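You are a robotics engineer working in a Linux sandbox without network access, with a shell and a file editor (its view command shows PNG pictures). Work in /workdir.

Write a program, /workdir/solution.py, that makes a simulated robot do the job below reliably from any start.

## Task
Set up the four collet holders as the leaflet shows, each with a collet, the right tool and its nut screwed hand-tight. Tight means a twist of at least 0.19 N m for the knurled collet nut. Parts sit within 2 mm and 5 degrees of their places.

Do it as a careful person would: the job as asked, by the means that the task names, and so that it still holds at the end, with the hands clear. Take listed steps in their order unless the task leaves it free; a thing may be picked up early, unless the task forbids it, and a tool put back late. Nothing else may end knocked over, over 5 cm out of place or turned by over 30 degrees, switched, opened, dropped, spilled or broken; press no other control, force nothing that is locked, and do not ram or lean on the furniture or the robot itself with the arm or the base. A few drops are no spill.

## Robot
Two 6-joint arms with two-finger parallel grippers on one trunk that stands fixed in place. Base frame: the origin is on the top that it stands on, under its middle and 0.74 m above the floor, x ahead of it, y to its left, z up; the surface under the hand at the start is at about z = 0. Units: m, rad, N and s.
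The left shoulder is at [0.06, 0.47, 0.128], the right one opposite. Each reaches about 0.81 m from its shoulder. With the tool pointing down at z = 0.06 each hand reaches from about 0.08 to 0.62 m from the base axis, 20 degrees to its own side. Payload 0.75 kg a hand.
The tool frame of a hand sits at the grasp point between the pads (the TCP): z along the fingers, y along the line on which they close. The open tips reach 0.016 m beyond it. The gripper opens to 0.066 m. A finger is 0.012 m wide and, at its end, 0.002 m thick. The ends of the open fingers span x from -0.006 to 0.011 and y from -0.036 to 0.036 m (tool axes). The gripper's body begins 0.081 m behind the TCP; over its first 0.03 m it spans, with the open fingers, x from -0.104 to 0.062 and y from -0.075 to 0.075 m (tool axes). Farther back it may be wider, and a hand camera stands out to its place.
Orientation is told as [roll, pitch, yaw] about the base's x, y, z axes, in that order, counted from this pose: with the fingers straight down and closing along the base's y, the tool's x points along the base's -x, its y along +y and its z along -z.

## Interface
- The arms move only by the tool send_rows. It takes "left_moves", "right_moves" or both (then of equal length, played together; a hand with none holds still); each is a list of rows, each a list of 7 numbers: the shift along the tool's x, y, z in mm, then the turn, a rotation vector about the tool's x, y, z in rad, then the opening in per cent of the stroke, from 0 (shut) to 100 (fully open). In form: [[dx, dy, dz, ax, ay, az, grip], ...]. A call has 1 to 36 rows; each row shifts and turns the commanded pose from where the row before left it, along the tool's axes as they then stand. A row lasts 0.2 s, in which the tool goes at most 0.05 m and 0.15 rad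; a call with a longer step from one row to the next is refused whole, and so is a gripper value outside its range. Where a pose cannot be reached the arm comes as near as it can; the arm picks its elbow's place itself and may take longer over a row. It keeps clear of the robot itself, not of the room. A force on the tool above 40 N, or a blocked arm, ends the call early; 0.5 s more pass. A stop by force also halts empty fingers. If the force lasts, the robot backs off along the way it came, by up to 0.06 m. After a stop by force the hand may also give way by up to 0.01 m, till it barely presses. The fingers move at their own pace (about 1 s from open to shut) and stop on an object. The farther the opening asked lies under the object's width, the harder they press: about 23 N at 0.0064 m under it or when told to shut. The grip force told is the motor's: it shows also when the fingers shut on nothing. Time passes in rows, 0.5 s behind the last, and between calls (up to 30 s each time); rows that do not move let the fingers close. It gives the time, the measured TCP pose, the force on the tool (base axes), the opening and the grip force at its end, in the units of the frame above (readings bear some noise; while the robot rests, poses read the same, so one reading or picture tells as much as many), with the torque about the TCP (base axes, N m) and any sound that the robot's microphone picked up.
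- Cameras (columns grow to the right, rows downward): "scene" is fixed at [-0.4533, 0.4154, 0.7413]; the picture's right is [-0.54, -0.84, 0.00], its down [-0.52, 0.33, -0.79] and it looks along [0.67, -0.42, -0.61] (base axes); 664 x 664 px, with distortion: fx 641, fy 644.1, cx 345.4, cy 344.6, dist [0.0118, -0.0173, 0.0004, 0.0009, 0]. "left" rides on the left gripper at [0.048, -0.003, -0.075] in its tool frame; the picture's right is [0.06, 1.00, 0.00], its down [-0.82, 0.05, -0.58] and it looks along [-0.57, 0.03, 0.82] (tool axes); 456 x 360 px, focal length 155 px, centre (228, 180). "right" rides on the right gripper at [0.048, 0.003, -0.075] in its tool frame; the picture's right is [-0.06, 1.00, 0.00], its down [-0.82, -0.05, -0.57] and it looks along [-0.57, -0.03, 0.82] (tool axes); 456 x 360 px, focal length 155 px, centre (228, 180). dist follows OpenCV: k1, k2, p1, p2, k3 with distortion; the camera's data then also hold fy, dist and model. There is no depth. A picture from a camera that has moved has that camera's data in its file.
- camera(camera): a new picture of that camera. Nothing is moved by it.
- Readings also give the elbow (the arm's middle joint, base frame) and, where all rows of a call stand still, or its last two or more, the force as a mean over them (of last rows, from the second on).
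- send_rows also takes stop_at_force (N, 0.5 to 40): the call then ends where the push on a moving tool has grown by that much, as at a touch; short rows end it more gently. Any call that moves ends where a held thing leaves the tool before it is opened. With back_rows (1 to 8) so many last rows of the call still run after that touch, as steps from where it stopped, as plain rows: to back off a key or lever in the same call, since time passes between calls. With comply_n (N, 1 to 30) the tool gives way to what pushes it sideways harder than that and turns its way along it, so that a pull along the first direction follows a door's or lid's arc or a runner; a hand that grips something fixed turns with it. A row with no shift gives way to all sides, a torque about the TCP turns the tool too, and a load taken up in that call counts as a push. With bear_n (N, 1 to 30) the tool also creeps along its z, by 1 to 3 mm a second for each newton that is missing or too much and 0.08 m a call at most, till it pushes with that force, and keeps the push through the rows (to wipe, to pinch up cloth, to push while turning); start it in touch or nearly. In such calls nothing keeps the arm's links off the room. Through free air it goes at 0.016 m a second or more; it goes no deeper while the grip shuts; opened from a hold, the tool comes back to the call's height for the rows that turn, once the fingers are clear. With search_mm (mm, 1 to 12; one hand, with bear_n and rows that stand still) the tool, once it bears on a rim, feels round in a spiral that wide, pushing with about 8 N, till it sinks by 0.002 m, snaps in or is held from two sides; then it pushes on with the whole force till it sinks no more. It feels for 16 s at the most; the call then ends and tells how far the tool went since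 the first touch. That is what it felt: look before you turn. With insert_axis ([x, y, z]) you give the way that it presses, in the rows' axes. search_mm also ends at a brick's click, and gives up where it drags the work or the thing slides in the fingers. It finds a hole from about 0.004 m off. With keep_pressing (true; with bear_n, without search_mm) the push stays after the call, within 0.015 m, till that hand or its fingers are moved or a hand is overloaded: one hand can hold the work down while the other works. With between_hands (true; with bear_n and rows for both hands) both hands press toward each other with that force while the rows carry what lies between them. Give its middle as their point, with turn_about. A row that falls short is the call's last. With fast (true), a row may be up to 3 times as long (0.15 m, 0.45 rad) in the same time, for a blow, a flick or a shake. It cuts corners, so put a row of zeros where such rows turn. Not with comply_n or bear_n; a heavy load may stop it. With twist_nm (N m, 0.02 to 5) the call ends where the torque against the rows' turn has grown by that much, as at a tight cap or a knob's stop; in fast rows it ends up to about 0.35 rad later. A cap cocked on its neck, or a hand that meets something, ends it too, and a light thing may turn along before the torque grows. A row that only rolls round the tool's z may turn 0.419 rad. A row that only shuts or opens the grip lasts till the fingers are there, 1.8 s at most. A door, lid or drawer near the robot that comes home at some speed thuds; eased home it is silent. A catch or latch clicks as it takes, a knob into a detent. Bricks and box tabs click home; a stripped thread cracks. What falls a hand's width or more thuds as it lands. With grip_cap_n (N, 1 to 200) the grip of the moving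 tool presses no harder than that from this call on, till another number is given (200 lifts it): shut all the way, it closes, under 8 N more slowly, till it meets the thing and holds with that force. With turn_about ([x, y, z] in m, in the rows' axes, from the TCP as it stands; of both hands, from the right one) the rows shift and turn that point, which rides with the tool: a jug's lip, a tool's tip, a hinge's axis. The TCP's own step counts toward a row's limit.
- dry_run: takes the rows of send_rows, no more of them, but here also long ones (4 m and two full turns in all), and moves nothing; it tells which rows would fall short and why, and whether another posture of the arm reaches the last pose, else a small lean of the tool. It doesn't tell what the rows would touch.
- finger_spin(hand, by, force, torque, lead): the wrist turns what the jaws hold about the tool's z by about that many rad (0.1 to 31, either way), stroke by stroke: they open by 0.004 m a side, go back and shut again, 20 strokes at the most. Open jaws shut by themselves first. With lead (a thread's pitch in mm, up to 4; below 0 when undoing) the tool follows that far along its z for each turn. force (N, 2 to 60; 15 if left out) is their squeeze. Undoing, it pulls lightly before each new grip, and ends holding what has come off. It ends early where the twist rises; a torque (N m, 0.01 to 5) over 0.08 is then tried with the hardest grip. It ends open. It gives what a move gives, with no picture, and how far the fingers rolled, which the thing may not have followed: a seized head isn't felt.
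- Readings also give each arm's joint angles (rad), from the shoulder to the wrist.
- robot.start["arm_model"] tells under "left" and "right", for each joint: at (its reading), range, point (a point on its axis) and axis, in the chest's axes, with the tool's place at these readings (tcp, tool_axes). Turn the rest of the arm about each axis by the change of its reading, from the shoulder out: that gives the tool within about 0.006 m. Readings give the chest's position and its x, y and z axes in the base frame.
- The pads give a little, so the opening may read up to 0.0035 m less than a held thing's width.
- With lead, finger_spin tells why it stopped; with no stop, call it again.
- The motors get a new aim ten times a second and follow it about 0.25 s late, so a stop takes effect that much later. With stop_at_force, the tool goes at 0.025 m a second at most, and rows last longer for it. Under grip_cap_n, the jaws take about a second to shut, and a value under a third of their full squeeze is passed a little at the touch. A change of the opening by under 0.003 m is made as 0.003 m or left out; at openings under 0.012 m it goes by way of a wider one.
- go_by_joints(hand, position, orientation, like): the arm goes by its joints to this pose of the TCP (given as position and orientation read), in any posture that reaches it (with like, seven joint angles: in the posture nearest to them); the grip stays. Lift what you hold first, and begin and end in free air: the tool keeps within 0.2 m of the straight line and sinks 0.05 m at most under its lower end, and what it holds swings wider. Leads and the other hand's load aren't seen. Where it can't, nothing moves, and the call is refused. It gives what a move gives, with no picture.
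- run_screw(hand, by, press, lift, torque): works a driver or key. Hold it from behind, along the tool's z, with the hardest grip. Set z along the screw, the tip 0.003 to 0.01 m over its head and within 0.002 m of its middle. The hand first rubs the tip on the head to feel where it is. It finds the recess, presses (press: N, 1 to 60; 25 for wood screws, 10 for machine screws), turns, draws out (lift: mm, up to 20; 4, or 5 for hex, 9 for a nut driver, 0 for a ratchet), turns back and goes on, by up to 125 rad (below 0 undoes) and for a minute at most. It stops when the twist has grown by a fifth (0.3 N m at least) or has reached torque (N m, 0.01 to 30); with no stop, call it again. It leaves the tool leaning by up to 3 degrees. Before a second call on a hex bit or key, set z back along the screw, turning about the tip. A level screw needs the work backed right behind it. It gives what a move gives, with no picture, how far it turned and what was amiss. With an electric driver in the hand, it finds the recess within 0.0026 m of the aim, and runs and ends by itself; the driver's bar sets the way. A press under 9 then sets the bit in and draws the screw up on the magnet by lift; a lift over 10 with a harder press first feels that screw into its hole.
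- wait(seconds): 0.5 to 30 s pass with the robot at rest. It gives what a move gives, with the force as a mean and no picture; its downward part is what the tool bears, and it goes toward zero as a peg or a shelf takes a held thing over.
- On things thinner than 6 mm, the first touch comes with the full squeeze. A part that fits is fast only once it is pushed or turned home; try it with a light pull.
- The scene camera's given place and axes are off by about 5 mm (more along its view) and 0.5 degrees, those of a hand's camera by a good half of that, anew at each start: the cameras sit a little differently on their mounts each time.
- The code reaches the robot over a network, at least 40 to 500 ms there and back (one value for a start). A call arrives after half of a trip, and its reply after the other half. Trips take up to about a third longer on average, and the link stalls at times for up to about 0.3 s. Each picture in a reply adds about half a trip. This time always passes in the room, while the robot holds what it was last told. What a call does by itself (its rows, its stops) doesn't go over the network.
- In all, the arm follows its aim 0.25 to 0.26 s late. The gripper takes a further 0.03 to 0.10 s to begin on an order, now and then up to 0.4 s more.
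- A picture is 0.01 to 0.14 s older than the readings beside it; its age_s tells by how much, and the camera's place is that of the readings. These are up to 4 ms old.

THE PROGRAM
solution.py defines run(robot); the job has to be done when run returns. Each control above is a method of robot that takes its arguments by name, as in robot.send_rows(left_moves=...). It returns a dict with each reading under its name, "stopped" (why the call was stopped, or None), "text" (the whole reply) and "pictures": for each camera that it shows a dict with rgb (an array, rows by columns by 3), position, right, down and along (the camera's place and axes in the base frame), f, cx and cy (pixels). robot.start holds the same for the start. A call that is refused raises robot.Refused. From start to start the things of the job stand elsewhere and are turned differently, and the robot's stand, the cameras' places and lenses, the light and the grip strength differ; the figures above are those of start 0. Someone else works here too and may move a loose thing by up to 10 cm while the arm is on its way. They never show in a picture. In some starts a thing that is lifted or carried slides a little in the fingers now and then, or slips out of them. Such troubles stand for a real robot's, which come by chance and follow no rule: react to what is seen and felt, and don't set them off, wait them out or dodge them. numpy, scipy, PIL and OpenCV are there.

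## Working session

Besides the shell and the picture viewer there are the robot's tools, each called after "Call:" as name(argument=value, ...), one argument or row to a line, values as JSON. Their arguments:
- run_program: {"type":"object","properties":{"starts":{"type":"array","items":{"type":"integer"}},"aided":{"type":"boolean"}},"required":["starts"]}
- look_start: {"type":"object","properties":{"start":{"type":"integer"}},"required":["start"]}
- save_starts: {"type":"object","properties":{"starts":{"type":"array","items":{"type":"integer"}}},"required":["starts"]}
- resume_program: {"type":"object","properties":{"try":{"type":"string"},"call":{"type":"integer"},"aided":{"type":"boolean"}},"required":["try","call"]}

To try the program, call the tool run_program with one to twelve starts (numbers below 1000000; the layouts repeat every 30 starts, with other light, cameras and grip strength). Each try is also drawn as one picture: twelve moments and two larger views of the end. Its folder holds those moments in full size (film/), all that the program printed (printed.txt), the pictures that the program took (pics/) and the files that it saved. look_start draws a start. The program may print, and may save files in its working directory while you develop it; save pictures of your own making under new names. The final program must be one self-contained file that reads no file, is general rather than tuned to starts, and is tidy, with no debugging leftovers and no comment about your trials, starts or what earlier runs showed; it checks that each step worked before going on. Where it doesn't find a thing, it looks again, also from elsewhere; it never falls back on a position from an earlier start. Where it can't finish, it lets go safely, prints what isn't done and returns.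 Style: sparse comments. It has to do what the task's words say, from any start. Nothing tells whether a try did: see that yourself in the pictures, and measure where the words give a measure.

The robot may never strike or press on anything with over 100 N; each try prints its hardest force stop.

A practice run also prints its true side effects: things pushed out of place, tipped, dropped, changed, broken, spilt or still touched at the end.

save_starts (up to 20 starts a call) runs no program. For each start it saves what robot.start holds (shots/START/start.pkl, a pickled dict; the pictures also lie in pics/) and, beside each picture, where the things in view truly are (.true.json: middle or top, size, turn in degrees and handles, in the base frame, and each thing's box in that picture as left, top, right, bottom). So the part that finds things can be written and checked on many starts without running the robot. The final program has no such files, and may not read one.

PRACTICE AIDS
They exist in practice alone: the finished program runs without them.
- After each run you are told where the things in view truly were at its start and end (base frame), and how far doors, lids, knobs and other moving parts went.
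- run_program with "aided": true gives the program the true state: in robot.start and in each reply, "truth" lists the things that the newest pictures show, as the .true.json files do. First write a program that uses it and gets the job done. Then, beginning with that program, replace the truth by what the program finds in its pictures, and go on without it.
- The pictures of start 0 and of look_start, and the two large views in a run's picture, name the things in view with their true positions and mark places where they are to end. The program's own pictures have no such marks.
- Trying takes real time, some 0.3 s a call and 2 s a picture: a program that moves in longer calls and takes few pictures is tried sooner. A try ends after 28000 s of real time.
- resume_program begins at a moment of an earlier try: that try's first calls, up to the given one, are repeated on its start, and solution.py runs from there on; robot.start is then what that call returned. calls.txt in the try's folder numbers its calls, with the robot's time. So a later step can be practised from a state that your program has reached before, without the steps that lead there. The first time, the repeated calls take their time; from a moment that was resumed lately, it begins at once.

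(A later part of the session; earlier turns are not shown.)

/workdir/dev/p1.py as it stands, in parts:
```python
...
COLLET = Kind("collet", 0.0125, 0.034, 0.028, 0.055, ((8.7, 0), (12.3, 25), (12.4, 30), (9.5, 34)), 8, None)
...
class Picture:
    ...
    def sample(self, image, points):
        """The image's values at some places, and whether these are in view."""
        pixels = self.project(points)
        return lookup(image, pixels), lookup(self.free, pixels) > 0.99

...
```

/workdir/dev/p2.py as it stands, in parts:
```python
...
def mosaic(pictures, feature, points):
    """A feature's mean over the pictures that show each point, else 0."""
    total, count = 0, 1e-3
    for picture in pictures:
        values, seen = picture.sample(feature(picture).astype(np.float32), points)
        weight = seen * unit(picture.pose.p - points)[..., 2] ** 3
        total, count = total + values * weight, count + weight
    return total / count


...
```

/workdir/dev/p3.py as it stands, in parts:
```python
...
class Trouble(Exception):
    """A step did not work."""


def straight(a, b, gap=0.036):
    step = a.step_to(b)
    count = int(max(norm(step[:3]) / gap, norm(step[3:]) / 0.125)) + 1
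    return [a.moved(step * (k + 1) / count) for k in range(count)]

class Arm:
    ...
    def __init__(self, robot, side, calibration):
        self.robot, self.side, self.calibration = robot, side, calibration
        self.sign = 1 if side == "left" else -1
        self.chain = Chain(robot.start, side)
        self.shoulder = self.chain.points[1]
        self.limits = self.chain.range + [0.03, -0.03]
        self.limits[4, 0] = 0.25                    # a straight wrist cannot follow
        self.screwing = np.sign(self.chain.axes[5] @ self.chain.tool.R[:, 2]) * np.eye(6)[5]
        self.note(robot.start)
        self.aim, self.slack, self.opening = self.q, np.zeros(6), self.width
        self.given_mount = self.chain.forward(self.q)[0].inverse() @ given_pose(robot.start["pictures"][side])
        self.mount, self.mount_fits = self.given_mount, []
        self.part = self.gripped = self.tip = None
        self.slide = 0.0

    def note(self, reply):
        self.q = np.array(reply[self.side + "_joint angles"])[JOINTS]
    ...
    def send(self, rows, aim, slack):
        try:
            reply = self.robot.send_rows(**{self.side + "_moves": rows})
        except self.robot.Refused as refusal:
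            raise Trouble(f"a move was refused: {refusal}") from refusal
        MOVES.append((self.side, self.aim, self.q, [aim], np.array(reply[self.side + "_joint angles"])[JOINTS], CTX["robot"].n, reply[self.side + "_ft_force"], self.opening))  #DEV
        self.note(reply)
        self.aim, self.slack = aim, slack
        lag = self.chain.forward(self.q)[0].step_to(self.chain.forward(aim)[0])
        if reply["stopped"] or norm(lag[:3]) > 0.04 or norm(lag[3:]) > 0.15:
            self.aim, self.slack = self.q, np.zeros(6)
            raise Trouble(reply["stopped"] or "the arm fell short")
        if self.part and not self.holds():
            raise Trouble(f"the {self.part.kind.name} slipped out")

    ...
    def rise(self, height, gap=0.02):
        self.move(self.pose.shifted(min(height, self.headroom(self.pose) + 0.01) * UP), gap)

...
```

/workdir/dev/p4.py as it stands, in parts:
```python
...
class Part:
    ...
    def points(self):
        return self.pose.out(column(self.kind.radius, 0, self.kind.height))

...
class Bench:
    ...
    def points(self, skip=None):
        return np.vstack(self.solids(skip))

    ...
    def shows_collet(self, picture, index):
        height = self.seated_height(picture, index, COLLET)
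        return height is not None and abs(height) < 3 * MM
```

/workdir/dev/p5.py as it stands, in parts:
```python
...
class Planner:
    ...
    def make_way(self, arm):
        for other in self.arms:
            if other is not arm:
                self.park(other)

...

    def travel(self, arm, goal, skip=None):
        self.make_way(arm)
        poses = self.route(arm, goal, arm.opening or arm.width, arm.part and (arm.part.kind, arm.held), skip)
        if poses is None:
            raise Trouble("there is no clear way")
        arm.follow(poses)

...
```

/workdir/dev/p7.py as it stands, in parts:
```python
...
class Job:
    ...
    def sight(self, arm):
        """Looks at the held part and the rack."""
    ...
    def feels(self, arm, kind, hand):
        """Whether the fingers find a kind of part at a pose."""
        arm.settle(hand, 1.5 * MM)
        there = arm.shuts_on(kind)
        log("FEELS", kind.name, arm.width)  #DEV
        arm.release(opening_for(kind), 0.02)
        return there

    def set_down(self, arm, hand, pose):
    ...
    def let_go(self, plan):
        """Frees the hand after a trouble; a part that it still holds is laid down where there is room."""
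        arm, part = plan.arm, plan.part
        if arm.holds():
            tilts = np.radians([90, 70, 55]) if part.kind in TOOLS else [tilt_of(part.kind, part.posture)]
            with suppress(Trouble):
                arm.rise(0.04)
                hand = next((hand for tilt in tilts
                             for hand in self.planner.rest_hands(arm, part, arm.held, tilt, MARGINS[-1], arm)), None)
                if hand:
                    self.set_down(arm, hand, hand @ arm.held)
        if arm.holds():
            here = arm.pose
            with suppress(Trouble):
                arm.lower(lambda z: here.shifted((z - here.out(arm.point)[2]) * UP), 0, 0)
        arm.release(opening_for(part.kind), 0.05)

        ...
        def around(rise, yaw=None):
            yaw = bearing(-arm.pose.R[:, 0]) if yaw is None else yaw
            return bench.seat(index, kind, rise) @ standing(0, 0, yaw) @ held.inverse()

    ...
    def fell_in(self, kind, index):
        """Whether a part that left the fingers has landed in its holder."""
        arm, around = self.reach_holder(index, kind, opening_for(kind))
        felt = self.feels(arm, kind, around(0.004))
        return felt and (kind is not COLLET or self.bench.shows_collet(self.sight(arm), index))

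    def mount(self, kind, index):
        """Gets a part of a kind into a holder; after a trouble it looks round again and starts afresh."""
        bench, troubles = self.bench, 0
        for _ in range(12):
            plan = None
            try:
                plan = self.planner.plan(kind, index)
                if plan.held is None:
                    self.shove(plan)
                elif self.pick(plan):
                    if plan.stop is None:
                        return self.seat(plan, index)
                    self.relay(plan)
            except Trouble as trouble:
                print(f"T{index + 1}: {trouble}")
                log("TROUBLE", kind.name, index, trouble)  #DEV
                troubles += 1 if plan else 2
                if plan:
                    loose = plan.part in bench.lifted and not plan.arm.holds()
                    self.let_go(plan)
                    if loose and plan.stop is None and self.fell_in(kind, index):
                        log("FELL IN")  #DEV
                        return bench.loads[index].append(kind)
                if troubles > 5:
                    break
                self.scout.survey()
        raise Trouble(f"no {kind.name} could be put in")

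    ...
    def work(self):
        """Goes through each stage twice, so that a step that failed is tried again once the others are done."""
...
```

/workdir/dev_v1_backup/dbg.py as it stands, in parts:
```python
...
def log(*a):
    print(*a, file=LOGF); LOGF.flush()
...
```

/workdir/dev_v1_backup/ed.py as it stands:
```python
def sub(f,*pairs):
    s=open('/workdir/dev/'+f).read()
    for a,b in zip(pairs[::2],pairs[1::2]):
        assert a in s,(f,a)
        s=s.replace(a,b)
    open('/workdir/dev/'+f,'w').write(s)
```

```bash
cd /workdir/dev && rm -rf ../dev_v3_backup && mkdir ../dev_v3_backup && cp p?.py build.py ../dev_v3_backup/ && python3 - <<'EOF'
from ed import sub
sub('p2.py', "    total, count = 0, 1e-3\n    for picture in pictures:\n        values, seen = picture.sample(feature", "    total, count = np.zeros(points.shape[:-1]), 1e-3\n    for picture in pictures:\n        values, seen = picture.sample(feature")
sub('p3.py', '''    """A step did not work."""

''', '''    """A step did not work."""


class Stuck(Exception):
    """It is not safe to go on."""

''', "        self.slide = 0.0\n\n    def note", "        self.slide, self.knocks = 0.0, 0\n\n    def note",
'''            self.aim, self.slack = self.q, np.zeros(6)
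            raise Trouble(reply''', '''            self.aim, self.slack = self.q, np.zeros(6)
            self.knocks += "force" in (reply["stopped"] or "")
            raise Trouble(reply''')
sub('p5.py', '''    def travel(self, arm, goal, skip=None):
        self.make_way(arm)
''', '''    def travel(self, arm, goal, skip=None):
        if sum(other.knocks for other in self.arms) > 2:
            raise Stuck("the arms keep meeting something")
        self.make_way(arm)
''')
sub('p7.py', '''        log("FEELS", kind.name, arm.width)  #DEV
''', '''        log("FEELS", kind.name, arm.width)  #DEV
        if arm.width < 0.005:                       # shut tips could catch in a bore as they open
            arm.rise(0.015)
''', '''        felt = self.feels(arm, kind, around(0.004))
        return felt and (kind is not COLLET or self.bench.shows_collet(self.sight(arm), index))
''', '''        if kind is COLLET and not self.bench.shows_collet(self.sight(arm), index):
            return False
        return self.feels(arm, kind, around(0.005))
''', '''            with suppress(Trouble):
                arm.rise(0.04)''', '''            with suppress(Trouble, Stuck):
                arm.rise(0.04)''', '''    except Trouble as trouble:
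        print(f"Stopped: {trouble}")''', '''    except (Trouble, Stuck) as trouble:
        print(f"Stopped: {trouble}")''')
EOF
cd .. && sed -n 135,150p runs/028_start31/log.txt | cut -c1-200; cat runs/028_start31/calls.txt | sed -n '75,110p' | cut -c1-200; cat dev/build.py
```

```text
  #82 send_rows l 5  t 146.8 p [262.9 172.7  83.9] F [0.8, 0.3, -5.1] w 0.0237 33.0  tw 0.09 
TRUTH lifted collet centre-mine [-1.42 -1.78 -2.17] tilt 1 mine 0 at [0.262, 0.171, 0.061]
DROP collet 3 2 22 [265.78 174.94 174.34]
  #85 send_rows l 5  t 149.8 p [266.2 157.5 173.1] F [-5.3, 3.8, -1.5] w 0.0455 0.1  tw -0.04 
  #86 send_rows l 1  t 151.3 p [267.9 156.  173. ] F [-3.3, 4.1, -2.5] w 0.0 25.7  tw 0.06 
TROUBLE collet 3 the collet slipped out
  #87 send_rows l 1  t 152.9 p [268.1 155.8 173.2] F [-1.1, 1.6, -0.6] w 0.0448 0.0  tw -0.02 
  #88 send_rows l 3  t 154.3 p [265.5 155.4 222.1] F [0.5, -1.7, -4.0] w 0.0448 0.0  tw 0.04 
  #90 send_rows l 23  t 160.0 p [296.2 462.4 284. ] F [4.0, -0.4, 1.8] w 0.0448 0.0  tw -0.07 
  #92 send_rows r 28  t 167.3 p [ 237.1 -122.7  116.8] F [0.6, 0.3, 3.1] w 0.0451 0.1  tw -0.02 
  fit rack pic 93 score 0.64 seen 286 x [ 0.59  0.35  0.18  3.51  5.58 -3.12] sd [0.23 0.19 0.18 2.43 3.59 1.52]
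  #94 send_rows r 2  t 169.3 p [ 243.3 -127.6   95.2] F [1.3, 0.7, 3.4] w 0.0451 0.1  tw 0.0 
  #95 send_rows r 1  t 170.9 p [ 244.5 -129.3   93.4] F [0.5, 0.4, 2.6] w 0.0 26.1  tw -0.02 
FEELS collet 0.0
  #96 send_rows r 1  t 176.7 p [ 244.3 -127.8   91.7] F [0.5, 0.7, 0.9] w 0.0174 0.0  tw -0.04 
  #97 send_rows r 2  t 178.1 p [ 244.4 -127.8   91.7] F [1.3, 2.8, 2.8] w 0.0174 0.1 stopped in row 2 (right hand): the force on the tool passed its limit at 50 N (the readings are from after the stop
75 139.0 s camera
76 140.2 s send_rows
77 141.2 s send_rows
78 142.2 s send_rows
79 143.1 s send_rows
80 144.5 s send_rows
81 144.8 s camera
82 146.8 s send_rows
83 147.1 s camera
84 147.9 s dry_run
85 149.8 s send_rows
86 151.3 s send_rows
87 152.9 s send_rows
88 154.3 s send_rows
89 154.6 s dry_run
90 160.0 s send_rows
91 160.4 s dry_run
92 167.3 s send_rows
93 167.6 s camera
94 169.3 s send_rows
95 170.9 s send_rows
96 176.7 s send_rows
97 178.1 s send_rows
98 178.4 s dry_run
99 178.9 s dry_run
100 180.2 s send_rows
101 180.6 s dry_run
102 181.8 s send_rows
103 182.2 s dry_run
104 183.6 s send_rows
105 184.0 s dry_run
106 185.3 s send_rows
107 185.7 s dry_run
108 187.0 s send_rows
109 187.3 s dry_run
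110 188.5 s send_rows
import sys,re
# usage: build.py final | build.py dev [extra files]
mode=sys.argv[1]
import glob
parts=sorted(glob.glob('/workdir/dev/p[0-9].py'))
if len(sys.argv)>2: parts=[f'/workdir/dev/p{k}.py' for k in sys.argv[2]]
s=''
for p in parts:
    for l in open(p):
        if '#DEV' in l and (mode=='final' or l.startswith('from p')): continue
        s+=l
if mode!='final':
    s+='\n\n'+open('/workdir/dev/dbg.py').read()
    for f in sys.argv[3:]: s+='\n\n'+open('/workdir/dev/'+f).read()
s=re.sub(r'\n{4,}','\n\n\n',s)
open('/workdir/solution.py','w').write(s)
compile(s,'solution.py','exec');print(len(s.splitlines()),'lines')
```

```bash
cd /workdir && python3 dev/build.py dev 1234567 x11.py
```

```text
2109 lines
```

Call:
run_program(
  starts=[31,32,33,34,35,36,37,39],
  aided=true,
)

```text
start 31: the program ran to its end; ended at 1963 s after 1374 calls; force stops 0; side effects: none; picture: runs/029_start31/film.png
truly, at the start (base frame, m): collet middle [0.139, 0.319, 0.027], turned -62.0 degrees; spot drill middle [0.192, -0.245, 0.043], turned -99.0 degrees; collet middle [0.279, 0.24, 0.017], turned -35.0 degrees; twist drill middle [0.13, -0.29, 0.05], turned -59.0 degrees; collet middle [0.186, 0.193, 0.017], turned 121.0 degrees; countersink middle [0.184, -0.298, 0.044], turned -19.0 degrees; collet middle [0.264, 0.173, 0.017], turned -85.0 degrees; reamer middle [0.139, -0.236, 0.048], turned 21.0 degrees; knurled collet nut middle [0.152, 0.085, 0.012], turned 177.0 degrees; knurled collet nut middle [0.056, 0.099, 0.012], turned -91.0 degrees; knurled collet nut middle [0.154, -0.039, 0.012], turned -17.0 degrees; knurled collet nut middle [-0.028, -0.103, 0.012], turned -78.0 degrees; leaflet middle [0.492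, -0.101, 0.133], turned -100.0 degrees; collet block middle [0.176, 0.307, 0.01], turned -62.0 degrees; tool block middle [0.161, -0.267, 0.016], turned -99.0 degrees
truly, at the end (base frame, m): collet middle [0.235, 0.039, 0.072], turned -27.0 degrees; spot drill middle [0.235, 0.12, 0.083], turned -172.0 degrees; collet middle [0.234, -0.04, 0.072], turned -2.0 degrees; twist drill middle [0.235, 0.039, 0.09], turned 75.0 degrees; collet middle [0.235, -0.12, 0.072], turned 136.0 degrees; countersink middle [0.235, -0.04, 0.084], turned -46.0 degrees; collet middle [0.235, 0.12, 0.072], turned -60.0 degrees; reamer middle [0.235, -0.12, 0.088], turned -39.0 degrees; knurled collet nut middle [0.235, 0.12, 0.08], turned -86.0 degrees; knurled collet nut middle [0.235, -0.12, 0.08], turned -140.0 degrees; knurled collet nut middle [0.235, 0.04, 0.08], turned 122.0 degrees; knurled collet nut middle [0.235, -0.04, 0.08], turned -105.0 degrees; collet block middle [0.176, 0.307, 0.01], turned -62.0 degrees; tool block middle [0.161, -0.267, 0.016], turned -99.0 degrees
DROP collet 3
T4: the collet slipped out
T2: stopped in row 5 (left hand): the held thing left the tool; the commanded pose is now the measured one
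DROP collet 1
T2: the collet slipped out
DROP brown countersink 2
T3: the brown countersink slipped out
DROP nut 0
T1: the nut slipped out
DROP nut 1
T2: the nut slipped out
All four holders are set up.

start 32: the program ran to its end; ended at 1954 s after 1355 calls; force stops 0; side effects: none; picture: runs/029_start32/film.png
truly, at the start (base frame, m): collet middle [0.323, 0.363, 0.027], turned -53.0 degrees; spot drill middle [0.287, -0.189, 0.043], turned -70.0 degrees; collet middle [0.179, 0.285, 0.017], turned -55.0 degrees; twist drill middle [0.255, -0.258, 0.05], turned -30.0 degrees; collet middle [0.367, 0.395, 0.027], turned -19.0 degrees; countersink middle [0.306, -0.239, 0.044], turned 10.0 degrees; collet middle [0.399, 0.352, 0.027], turned -2.0 degrees; reamer middle [0.236, -0.207, 0.048], turned 50.0 degrees; knurled collet nut middle [0.182, 0.131, 0.012], turned 85.0 degrees; knurled collet nut middle [0.07, 0.135, 0.012], turned 145.0 degrees; knurled collet nut middle [0.163, 0.037, 0.012], turned -26.0 degrees; knurled collet nut middle [0.107, -0.045, 0.012], turned -89.0 degrees; leaflet middle [0.538, -0.04, 0.133], turned -91.0 degrees; tool block middle [0.271, -0.223, 0.016], turned -70.0 degrees; collet block middle [0.361, 0.357, 0.01], turned -53.0 degrees
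truly, at the end (base frame, m): collet middle [0.285, 0.01, 0.072], turned -58.0 degrees; spot drill middle [0.285, 0.17, 0.083], turned -14.0 degrees; collet middle [0.285, 0.17, 0.072], turned 1.0 degrees; twist drill middle [0.285, 0.09, 0.09], turned -33.0 degrees; collet middle [0.285, 0.089, 0.072], turned -30.0 degrees; countersink middle [0.285, 0.01, 0.084], turned -19.0 degrees; collet middle [0.285, -0.07, 0.072], turned -17.0 degrees; reamer middle [0.285, -0.07, 0.088], turned 2.0 degrees; knurled collet nut middle [0.285, -0.07, 0.08], turned -164.0 degrees; knurled collet nut middle [0.285, 0.17, 0.08], turned -152.0 degrees; knurled collet nut middle [0.285, 0.09, 0.08], turned 43.0 degrees; knurled collet nut middle [0.285, 0.01, 0.08], turned -36.0 degrees; collet block middle [0.361, 0.357, 0.01], turned -53.0 degrees; tool block middle [0.271, -0.223, 0.016], turned -70.0 degrees
DROP collet 3
T4: the collet slipped out
DROP collet 1
T2: the collet slipped out
DROP black reamer 3
T4: the black reamer slipped out
DROP nut 1
T2: the nut slipped out
DROP nut 2
T3: the nut slipped out
T3: the nut is not where it was
All four holders are set up.

start 33: the program ran to its end; ended at 2640 s after 1825 calls; force stops 0; side effects: ch nut3 was dropped, not set down; ch nut1 was dropped, not set down; ch collet2 was dropped, not set down; picture: runs/029_start33/film.png
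truly, at the start (base frame, m): collet middle [0.264, 0.244, 0.027], turned -84.0 degrees; spot drill middle [0.347, -0.33, 0.043], turned -86.0 degrees; collet middle [0.235, 0.189, 0.017], turned 138.0 degrees; twist drill middle [0.298, -0.388, 0.05], turned -46.0 degrees; collet middle [0.165, 0.267, 0.017], turned -71.0 degrees; countersink middle [0.352, -0.384, 0.044], turned -6.0 degrees; collet middle [0.324, 0.196, 0.027], turned -33.0 degrees; reamer middle [0.294, -0.334, 0.048], turned 34.0 degrees; knurled collet nut middle [0.143, 0.097, 0.012], turned -119.0 degrees; knurled collet nut middle [0.178, -0.038, 0.012], turned -121.0 degrees; knurled collet nut middle [0.138, -0.11, 0.012], turned -174.0 degrees; knurled collet nut middle [0.171, -0.212, 0.012], turned -99.0 degrees; collet block middle [0.294, 0.22, 0.01], turned -84.0 degrees; leaflet middle [0.554, 0.044, 0.133], turned -101.0 degrees; tool block middle [0.323, -0.359, 0.016], turned -86.0 degrees
truly, at the end (base frame, m): spot drill middle [0.285, 0.069, 0.083], turned -85.0 degrees; collet middle [0.285, -0.17, 0.072], turned 91.0 degrees; twist drill middle [0.285, -0.01, 0.09], turned -160.0 degrees; countersink middle [0.285, -0.09, 0.084], turned -3.0 degrees; reamer middle [0.285, -0.17, 0.088], turned 4.0 degrees; knurled collet nut middle [0.285, 0.07, 0.08], turned -77.0 degrees; knurled collet nut middle [0.285, -0.01, 0.08], turned 140.0 degrees; knurled collet nut middle [0.285, -0.09, 0.08], turned 150.0 degrees; knurled collet nut middle [0.285, -0.17, 0.08], turned 63.0 degrees; tool block middle [0.323, -0.359, 0.016], turned -86.0 degrees; collet block middle [0.294, 0.221, 0.01], turned -84.0 degrees
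T4: a pose is out of reach
T4: a pose is out of reach
T4: a pose is out of reach
T4: a pose is out of reach
T4: a pose is out of reach
T4: stopped in row 5 (left hand): the held thing left the tool; the commanded pose is now the measured one
T4: no collet could be put in
DROP collet 2
T3: the collet slipped out
DROP collet 0
T1: the collet slipped out
DROP gold twist drill 1
T2: the gold twist drill slipped out
DROP nut 1
T2: the nut slipped out
DROP nut 3
T4: the nut slipped out
T4: a pose is out of reach
T4: a pose is out of reach
T4: no nut was found
All four holders are set up.

start 34: the program ran to its end; ended at 1760 s after 1361 calls; force stops 0; side effects: none; picture: runs/029_start34/film.png
truly, at the start (base frame, m): collet middle [0.266, 0.348, 0.017], turned -157.0 degrees; spot drill middle [0.153, -0.188, 0.043], turned -64.0 degrees; collet middle [0.139, 0.203, 0.017], turned -150.0 degrees; twist drill middle [0.128, -0.26, 0.05], turned -24.0 degrees; collet middle [0.341, 0.377, 0.017], turned -46.0 degrees; countersink middle [0.176, -0.236, 0.044], turned 16.0 degrees; collet middle [0.431, 0.294, 0.017], turned 92.0 degrees; reamer middle [0.104, -0.212, 0.048], turned 56.0 degrees; knurled collet nut middle [0.137, 0.13, 0.012], turned -173.0 degrees; knurled collet nut middle [0.204, 0.108, 0.012], turned -169.0 degrees; knurled collet nut middle [0.113, 0.047, 0.012], turned 1.0 degrees; knurled collet nut middle [0.072, -0.076, 0.012], turned 94.0 degrees; leaflet middle [0.51, 0.029, 0.133], turned -100.0 degrees; collet block middle [0.205, 0.335, 0.01], turned -85.0 degrees; tool block middle [0.14, -0.224, 0.016], turned -64.0 degrees
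truly, at the end (base frame, m): spot drill middle [0.285, 0.169, 0.083], turned 13.0 degrees; collet middle [0.285, -0.07, 0.072], turned -120.0 degrees; twist drill middle [0.285, 0.09, 0.09], turned -54.0 degrees; collet middle [0.285, 0.09, 0.072], turned -48.0 degrees; countersink middle [0.285, 0.01, 0.084], turned -115.0 degrees; collet middle [0.285, 0.01, 0.072], turned 31.0 degrees; reamer middle [0.285, -0.07, 0.088], turned 1.0 degrees; knurled collet nut middle [0.285, 0.17, 0.08], turned -147.0 degrees; knurled collet nut middle [0.285, 0.09, 0.08], turned -2.0 degrees; knurled collet nut middle [0.285, 0.01, 0.08], turned 69.0 degrees; knurled collet nut middle [0.285, -0.07, 0.08], turned 9.0 degrees; collet block middle [0.205, 0.335, 0.01], turned -85.0 degrees; tool block middle [0.14, -0.224, 0.016], turned -64.0 degrees
DROP collet 1
T2: the collet slipped out
DROP collet 0
T1: the collet slipped out
DROP brown countersink 2
T3: the brown countersink slipped out
solution.py:633: RuntimeWarning: divide by zero encountered in log
  shades = cv2.blur(np.log(picture.sample(picture.colour, strip[:, 3:-3])[0]), (1, 3))
DROP nut 0
T1: the nut slipped out
DROP nut 2
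T3: the nut slipped out
All four holders are set up.

start 35: the program ran to its end; ended at 3779 s after 2137 calls; force stops 0; side effects: none; picture: runs/029_start35/film.png
truly, at the start (base frame, m): collet middle [0.223, 0.307, 0.027], turned -90.0 degrees; spot drill middle [0.286, -0.261, 0.043], turned -82.0 degrees; collet middle [0.245, 0.203, 0.017], turned -132.0 degrees; twist drill middle [0.24, -0.322, 0.05], turned -42.0 degrees; collet middle [0.359, 0.357, 0.017], turned -98.0 degrees; countersink middle [0.294, -0.314, 0.044], turned -2.0 degrees; collet middle [0.277, 0.253, 0.027], turned -39.0 degrees; reamer middle [0.233, -0.268, 0.048], turned 38.0 degrees; knurled collet nut middle [0.146, 0.178, 0.012], turned 68.0 degrees; knurled collet nut middle [0.167, 0.027, 0.012], turned 168.0 degrees; knurled collet nut middle [0.212, -0.078, 0.012], turned 178.0 degrees; knurled collet nut middle [0.087, -0.063, 0.012], turned 127.0 degrees; leaflet middle [0.516, 0.123, 0.133], turned -83.0 degrees; collet block middle [0.25, 0.28, 0.01], turned -90.0 degrees; tool block middle [0.263, -0.291, 0.016], turned -82.0 degrees
truly, at the end (base frame, m): spot drill middle [0.284, 0.12, 0.083], turned -10.0 degrees; collet middle [0.285, -0.12, 0.072], turned -104.0 degrees; twist drill middle [0.285, 0.039, 0.09], turned -57.0 degrees; collet middle [0.285, 0.039, 0.072], turned -1.0 degrees; countersink middle [0.284, -0.04, 0.084], turned -18.0 degrees; collet middle [0.285, 0.12, 0.072], turned -89.0 degrees; reamer middle [0.285, -0.12, 0.088], turned 130.0 degrees; knurled collet nut middle [0.285, 0.12, 0.08], turned 95.0 degrees; knurled collet nut middle [0.285, 0.04, 0.08], turned -119.0 degrees; knurled collet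 nut middle [0.285, -0.12, 0.08], turned -158.0 degrees; knurled collet nut middle [0.285, -0.04, 0.08], turned 73.0 degrees; tool block middle [0.263, -0.292, 0.016], turned -82.0 degrees; collet block middle [0.25, 0.28, 0.01], turned -90.0 degrees; leaflet middle [0.516, 0.123, 0.133], turned -83.0 degrees
DROP collet 2
T3: the collet slipped out
T1: no collet was found
DROP collet 0
T1: the collet slipped out
DROP black reamer 3
T4: the black reamer slipped out
T4: no black reamer was found
T4: the black reamer does not go in
T4: the black reamer does not go in
DROP nut 0
T1: the nut slipped out
DROP nut 1
T2: the nut slipped out
All four holders are set up.

start 36: the program ran to its end; ended at 1917 s after 1577 calls; force stops 0; side effects: none; picture: runs/029_start36/film.png
truly, at the start (base frame, m): collet middle [0.108, 0.279, 0.027], turned -88.0 degrees; spot drill middle [0.251, -0.264, 0.043], turned -100.0 degrees; collet middle [-0.056, 0.165, 0.017], turned 88.0 degrees; twist drill middle [0.188, -0.307, 0.05], turned -60.0 degrees; collet middle [0.337, 0.194, 0.017], turned 72.0 degrees; countersink middle [0.241, -0.317, 0.044], turned -20.0 degrees; collet middle [0.164, 0.227, 0.027], turned -37.0 degrees; reamer middle [0.198, -0.254, 0.048], turned 20.0 degrees; knurled collet nut middle [-0.02, 0.092, 0.012], turned 97.0 degrees; knurled collet nut middle [0.105, 0.026, 0.012], turned -64.0 degrees; knurled collet nut middle [0.02, -0.112, 0.012], turned 117.0 degrees; knurled collet nut middle [0.052, -0.2, 0.012], turned -151.0 degrees; leaflet middle [0.462, -0.1, 0.133], turned -102.0 degrees; tool block middle [0.22, -0.285, 0.016], turned -100.0 degrees; collet block middle [0.136, 0.253, 0.01], turned -88.0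 degrees
truly, at the end (base frame, m): collet middle [0.185, 0.04, 0.072], turned -30.0 degrees; spot drill middle [0.186, 0.12, 0.083], turned -109.0 degrees; collet middle [0.185, -0.12, 0.072], turned 164.0 degrees; twist drill middle [0.185, 0.04, 0.09], turned -27.0 degrees; collet middle [0.185, 0.12, 0.072], turned 159.0 degrees; countersink middle [0.185, -0.041, 0.084], turned -38.0 degrees; collet middle [0.185, -0.04, 0.072], turned 7.0 degrees; reamer middle [0.185, -0.12, 0.088], turned -24.0 degrees; knurled collet nut middle [0.185, 0.12, 0.08], turned 173.0 degrees; knurled collet nut middle [0.185, 0.04, 0.08], turned 76.0 degrees; knurled collet nut middle [0.185, -0.04, 0.08], turned 111.0 degrees; knurled collet nut middle [0.185, -0.12, 0.08], turned 83.0 degrees; tool block middle [0.219, -0.286, 0.016], turned -100.0 degrees; collet block middle [0.136, 0.253, 0.01], turned -88.0 degrees
DROP collet 2
T3: the collet slipped out
DROP collet 1
T2: the collet slipped out
DROP gold twist drill 1
T2: the gold twist drill slipped out
T2: the gold twist drill was missed
T2: no gold twist drill was found
DROP nut 0
T1: the nut slipped out
T2: the arm fell short
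DROP nut 1
T2: the nut slipped out
All four holders are set up.

start 37: the program ran to its end; ended at 1285 s after 1111 calls; force stops 0; side effects: none; picture: runs/029_start37/film.png
truly, at the start (base frame, m): collet middle [0.36, 0.274, 0.017], turned 29.0 degrees; spot drill middle [0.419, -0.292, 0.043], turned -75.0 degrees; collet middle [0.172, 0.172, 0.027], turned -80.0 degrees; twist drill middle [0.381, -0.358, 0.05], turned -35.0 degrees; collet middle [0.423, 0.172, 0.017], turned 161.0 degrees; countersink middle [0.433, -0.344, 0.044], turned 5.0 degrees; collet middle [0.447, 0.091, 0.017], turned -67.0 degrees; reamer middle [0.367, -0.306, 0.048], turned 45.0 degrees; knurled collet nut middle [0.196, 0.081, 0.012], turned 160.0 degrees; knurled collet nut middle [0.199, 0.007, 0.012], turned 123.0 degrees; knurled collet nut middle [0.2, -0.074, 0.012], turned -46.0 degrees; knurled collet nut middle [0.236, -0.214, 0.012], turned 133.0 degrees; collet block middle [0.202, 0.196, 0.01], turned -97.0 degrees; tool block middle [0.4, -0.325, 0.016], turned -75.0 degrees; leaflet middle [0.607, 0.039, 0.133], turned -96.0 degrees
truly, at the end (base frame, m): collet middle [0.335, -0.01, 0.072], turned 44.0 degrees; spot drill middle [0.335, 0.07, 0.083], turned -51.0 degrees; collet middle [0.335, -0.09, 0.072], turned -64.0 degrees; twist drill middle [0.335, -0.01, 0.09], turned -35.0 degrees; collet middle [0.336, 0.07, 0.072], turned 175.0 degrees; countersink middle [0.335, -0.09, 0.084], turned 4.0 degrees; collet middle [0.335, -0.171, 0.072], turned -28.0 degrees; reamer middle [0.335, -0.171, 0.088], turned 1.0 degrees; knurled collet nut middle [0.335, 0.07, 0.08], turned -147.0 degrees; knurled collet nut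 middle [0.335, -0.01, 0.08], turned 28.0 degrees; knurled collet nut middle [0.335, -0.09, 0.08], turned -151.0 degrees; knurled collet nut middle [0.335, -0.17, 0.08], turned 28.0 degrees; tool block middle [0.4, -0.325, 0.016], turned -75.0 degrees; collet block middle [0.202, 0.196, 0.01], turned -97.0 degrees
DROP collet 3
T4: the collet slipped out
DROP collet 0
T1: the collet slipped out
DROP silver spot drill 0
T1: the silver spot drill slipped out
DROP nut 2
T3: the nut slipped out
DROP nut 3
T4: the nut slipped out
All four holders are set up.

start 39: the program ran to its end; ended at 2024 s after 1560 calls; force stops 0; side effects: none; picture: runs/029_start39/film.png
truly, at the start (base frame, m): collet middle [0.148, 0.336, 0.017], turned -48.0 degrees; spot drill middle [0.283, -0.303, 0.043], turned -117.0 degrees; collet middle [0.184, 0.248, 0.017], turned 128.0 degrees; twist drill middle [0.21, -0.326, 0.05], turned -77.0 degrees; collet middle [0.202, 0.426, 0.017], turned -131.0 degrees; countersink middle [0.258, -0.351, 0.044], turned -37.0 degrees; collet middle [0.403, 0.13, 0.017], turned -81.0 degrees; reamer middle [0.235, -0.278, 0.048], turned 3.0 degrees; knurled collet nut middle [0.229, 0.158, 0.012], turned -123.0 degrees; knurled collet nut middle [0.234, -0.166, 0.012], turned -98.0 degrees; collet block middle [0.3, 0.28, 0.01], turned -90.0 degrees; leaflet middle [0.584, -0.011, 0.133], turned -79.0 degrees; tool block middle [0.246, -0.315, 0.016], turned -117.0 degrees
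truly, at the end (base frame, m): collet middle [0.335, -0.12, 0.072], turned -125.0 degrees; spot drill middle [0.335, 0.12, 0.083], turned -147.0 degrees; twist drill middle [0.335, 0.04, 0.09], turned -71.0 degrees; collet middle [0.335, 0.04, 0.072], turned -129.0 degrees; reamer middle [0.335, -0.12, 0.088], turned -26.0 degrees; knurled collet nut middle [0.335, 0.12, 0.08], turned -42.0 degrees; knurled collet nut middle [0.335, 0.04, 0.08], turned 179.0 degrees; knurled collet nut middle [0.335, -0.12, 0.08], turned -160.0 degrees; knurled collet nut middle [0.335, -0.04, 0.08], turned 131.0 degrees; tool block middle [0.246, -0.315, 0.016], turned -117.0 degrees; collet block middle [0.3, 0.28, 0.01], turned -90.0 degrees
DROP collet 3
T4: the collet slipped out
T1: the collet is not where it was
DROP collet 0
T1: the collet slipped out
DROP gold twist drill 1
T2: the gold twist drill slipped out
solution.py:633: RuntimeWarning: divide by zero encountered in log
  shades = cv2.blur(np.log(picture.sample(picture.colour, strip[:, 3:-3])[0]), (1, 3))
DROP nut 1
T2: the nut slipped out
DROP nut 2
T3: the nut slipped out
All four holders are set up.
```

```bash
cd /workdir; grep -n "PLAN\|TROUBLE\|DROP\|GAVE\|TRUTH lifted\|TRUTH SEATED" runs/029_start33/log.txt | cut -c1-190 | head -60
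```

```text
1:DROPS {('tool', 1), ('nut', 3), ('collet', 0), ('nut', 1), ('collet', 2)}
118:PLAN collet 3 left posture 0 stop None lean 38 at [319.43 193.22   9.99] take [ 17.   0. -38.] put [ 26.09   0.   -38.  ] gaps 17 15
127:TROUBLE collet 3 a pose is out of reach
205:PLAN collet 3 left posture 0 stop None lean 38 at [318.43 193.4    9.94] take [ 17.09   0.   -38.  ] put [ 26.09   0.   -38.  ] gaps 18 15
216:TROUBLE collet 3 a pose is out of reach
298:PLAN collet 3 left posture 0 stop None lean 38 at [318.96 193.1    9.95] take [ 17.06   0.   -38.  ] put [ 26.09   0.   -38.  ] gaps 17 15
310:TROUBLE collet 3 a pose is out of reach
389:PLAN collet 3 left posture 0 stop None lean 38 at [318.93 193.03   9.91] take [ 17.08   0.   -38.  ] put [ 26.09   0.   -38.  ] gaps 17 15
400:TROUBLE collet 3 a pose is out of reach
477:PLAN collet 3 left posture 0 stop None lean 38 at [319.22 192.48   9.87] take [ 17.1   0.  -38. ] put [ 26.09   0.   -38.  ] gaps 17 15
488:TROUBLE collet 3 a pose is out of reach
563:PLAN collet 3 left posture 0 stop None lean 38 at [319.92 192.96   9.89] take [-28.44   0.   -38.  ] put [ 26.09   0.   -38.  ] gaps 17 15
585:TROUBLE collet 3 stopped in row 5 (left hand): the held thing left the tool; the commanded pose is now the measured one
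594:GAVE UP 3 no collet could be put in
596:PLAN collet 2 left posture 0 stop None lean -20 at [230.83 184.65  -0.06] take [58.28  0.   20.  ] put [-141.28    0.     20.  ] gaps 15 16
614:TRUTH lifted collet centre-mine [-0.31  0.04  0.3 ] tilt 1 mine 1 at [0.234, 0.191, 0.06]
615:DROP collet 2 1 42 [237.49 187.54 127.61]
618:TROUBLE collet 2 the collet slipped out
767:PLAN collet 2 left posture 0 stop None lean 20 at [318.32 195.71   9.92] take [  1.71   0.   -20.  ] put [ 38.31   0.   -20.  ] gaps 19 16
791:TRUTH lifted collet centre-mine [ 0.   -0.89  0.31] tilt 1 mine 0 at [0.322, 0.197, 0.07]
827:TRUTH SEATED collet centre-mine [-0.7 -0.  -0. ] tilt 0 mine 0 at [0.285, -0.09, 0.072]
829:PLAN collet 1 left posture 0 stop None lean -0 at [259.89 242.69   9.99] take [3.63 0.   0.  ] put [49.94  0.    0.  ] gaps 21 16
845:TRUTH lifted collet centre-mine [ 1.39 -0.11 -0.32] tilt 0 mine 0 at [0.263, 0.245, 0.071]
879:TRUTH SEATED collet centre-mine [-0.26  0.   -0.  ] tilt 0 mine 0 at [0.285, -0.01, 0.072]
880:PLAN collet 0 left posture 0 stop None lean -0 at [160.63 265.34   0.08] take [3.75 0.   0.  ] put [45.81  0.    0.  ] gaps 93 16
898:TRUTH lifted collet centre-mine [ 1.99 -1.98 -0.08] tilt 0 mine 0 at [0.166, 0.268, 0.065]
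899:DROP collet 0 4 14 [188.03 221.61 152.09]
902:TROUBLE collet 0 the collet slipped out
1038:PLAN collet 0 left posture 1 stop 0 lean -42 at [152.95 253.32   0.  ] take [ 42.09   0.   -40.  ] put [ 0.  0. 32.] gaps 30 29
1056:TRUTH lifted collet centre-mine [ 0.89 -0.11  0.02] tilt 81 mine 81 at [0.155, 0.257, 0.056]
1074:PLAN collet 0 left posture 0 stop None lean -0 at [274.45 368.76  -0.32] take [-4.69  0.    0.  ] put [45.8  0.   0. ] gaps 97 16
1090:TRUTH lifted collet centre-mine [ 2.2   0.53 -0.33] tilt 0 mine 0 at [0.278, 0.372, 0.061]
1119:TRUTH SEATED collet centre-mine [-0.69  0.   -0.  ] tilt 0 mine 0 at [0.284, 0.07, 0.072]
1120:PLAN collet 3 left posture 1 stop 0 lean 50 at [209.89 175.79   0.  ] take [-83.83   0.    32.  ] put [-30.24   0.   -40.  ] gaps 13 14
1137:TRUTH lifted collet centre-mine [ 1.47 -2.11  0.88] tilt 82 mine 82 at [0.213, 0.176, 0.056]
1160:PLAN collet 3 right posture 0 stop None lean -0 at [119.55  11.3    0.14] take [7.03 0.   0.  ] put [-38.03   0.     0.  ] gaps 64 16
1178:TRUTH lifted collet centre-mine [-1.33  3.11 -0.19] tilt 1 mine 1 at [0.122, 0.01, 0.056]
1212:TRUTH SEATED collet centre-mine [-1.29 -0.   -0.  ] tilt 0 mine 0 at [0.285, -0.17, 0.072]
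1213:PLAN black reamer 3 right posture 0 stop None lean -0 at [ 292.34 -335.04    8.05] take [14.72  0.    0.  ] put [-38.03   0.     0.  ] gaps 29 27
1231:TRUTH lifted reamer centre-mine [-2.1   0.29 -0.28] tilt 1 mine 1 at [0.293, -0.335, 0.093]
1268:TRUTH SEATED reamer centre-mine [-1.27 -0.    0.5 ] tilt 0 mine 0 at [0.285, -0.17, 0.088]
1269:PLAN brown countersink 2 right posture 0 stop None lean -0 at [ 349.68 -384.85    7.15] take [-1.36  0.    0.  ] put [-44.34   0.     0.  ] gaps 28 15
1292:TRUTH lifted countersink centre-mine [-2.7   0.04 -0.84] tilt 1 mine 0 at [0.35, -0.384, 0.088]
1336:TRUTH SEATED countersink centre-mine [-0.76 -0.    0.5 ] tilt 0 mine 0 at [0.285, -0.09, 0.084]
1338:PLAN silver spot drill 0 right posture 0 stop None lean 20 at [ 346.17 -330.95    8.38] take [-10.93   0.   -20.  ] put [-52.71   0.   -20.  ] gaps 29 13
1356:TRUTH lifted spot drill centre-mine [-2.03  0.25  0.53] tilt 1 mine 0 at [0.346, -0.332, 0.088]
1396:TRUTH SEATED spot drill centre-mine [ 0.01 -1.    0.  ] tilt 0 mine 0 at [0.285, 0.069, 0.083]
1397:PLAN gold twist drill 1 right posture 0 stop None lean -0 at [ 296.19 -389.44    6.96] take [-3.79  0.    0.  ] put [-49.03   0.     0.  ] gaps 52 27
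1415:TRUTH lifted twist drill centre-mine [-2.12 -0.17 -0.13] tilt 1 mine 1 at [0.298, -0.388, 0.096]
1416:DROP gold twist drill 1 1 21 [ 297.78 -388.74  169.35]
1419:TROUBLE gold twist drill 1 the gold twist drill slipped out
1483:PLAN gold twist drill 1 right posture 1 stop 1 lean 110 at [ 216.06 -482.69    0.  ] take [127.27   0.   -20.  ] put [ 94.61   0.   -20.  ] gaps 63 34
1503:TRUTH lifted twist drill centre-mine [-3.62 -1.92 -0.95] tilt 90 mine 90 at [0.216, -0.483, 0.048]
1523:PLAN gold twist drill 1 right posture 1 stop None lean -46 at [  61. -249.    0.] take [-94.4   0.  -44. ] put [99.85 -0.   46.  ] gaps 22 26
1543:TRUTH lifted twist drill centre-mine [-2.04  2.64 -0.69] tilt 90 mine 90 at [0.063, -0.245, 0.05]
1712:TRUTH SEATED twist drill centre-mine [-0.34 -1.    0.5 ] tilt 0 mine 0 at [0.285, -0.011, 0.09]
1715:PLAN nut 0 left posture 0 stop None lean -0 at [137.8   96.42   0.05] take [3.21 0.   0.  ] put [31.1  0.   0. ] gaps 39 28
1733:TRUTH lifted knurled collet nut centre-mine [-0.09 -0.69  0.79] tilt 0 mine 0 at [0.143, 0.1, 0.056]
1765:TRUTH SEATED knurled collet nut centre-mine [-0.01  0.    5.  ] tilt 0 mine 0 at [0.285, 0.07, 0.085]
1823:PLAN nut 1 right posture 0 stop None lean -0 at [172.99 -39.47   0.25] take [44.61  0.    0.  ] put [-49.16   0.     0.  ] gaps 23 28
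```

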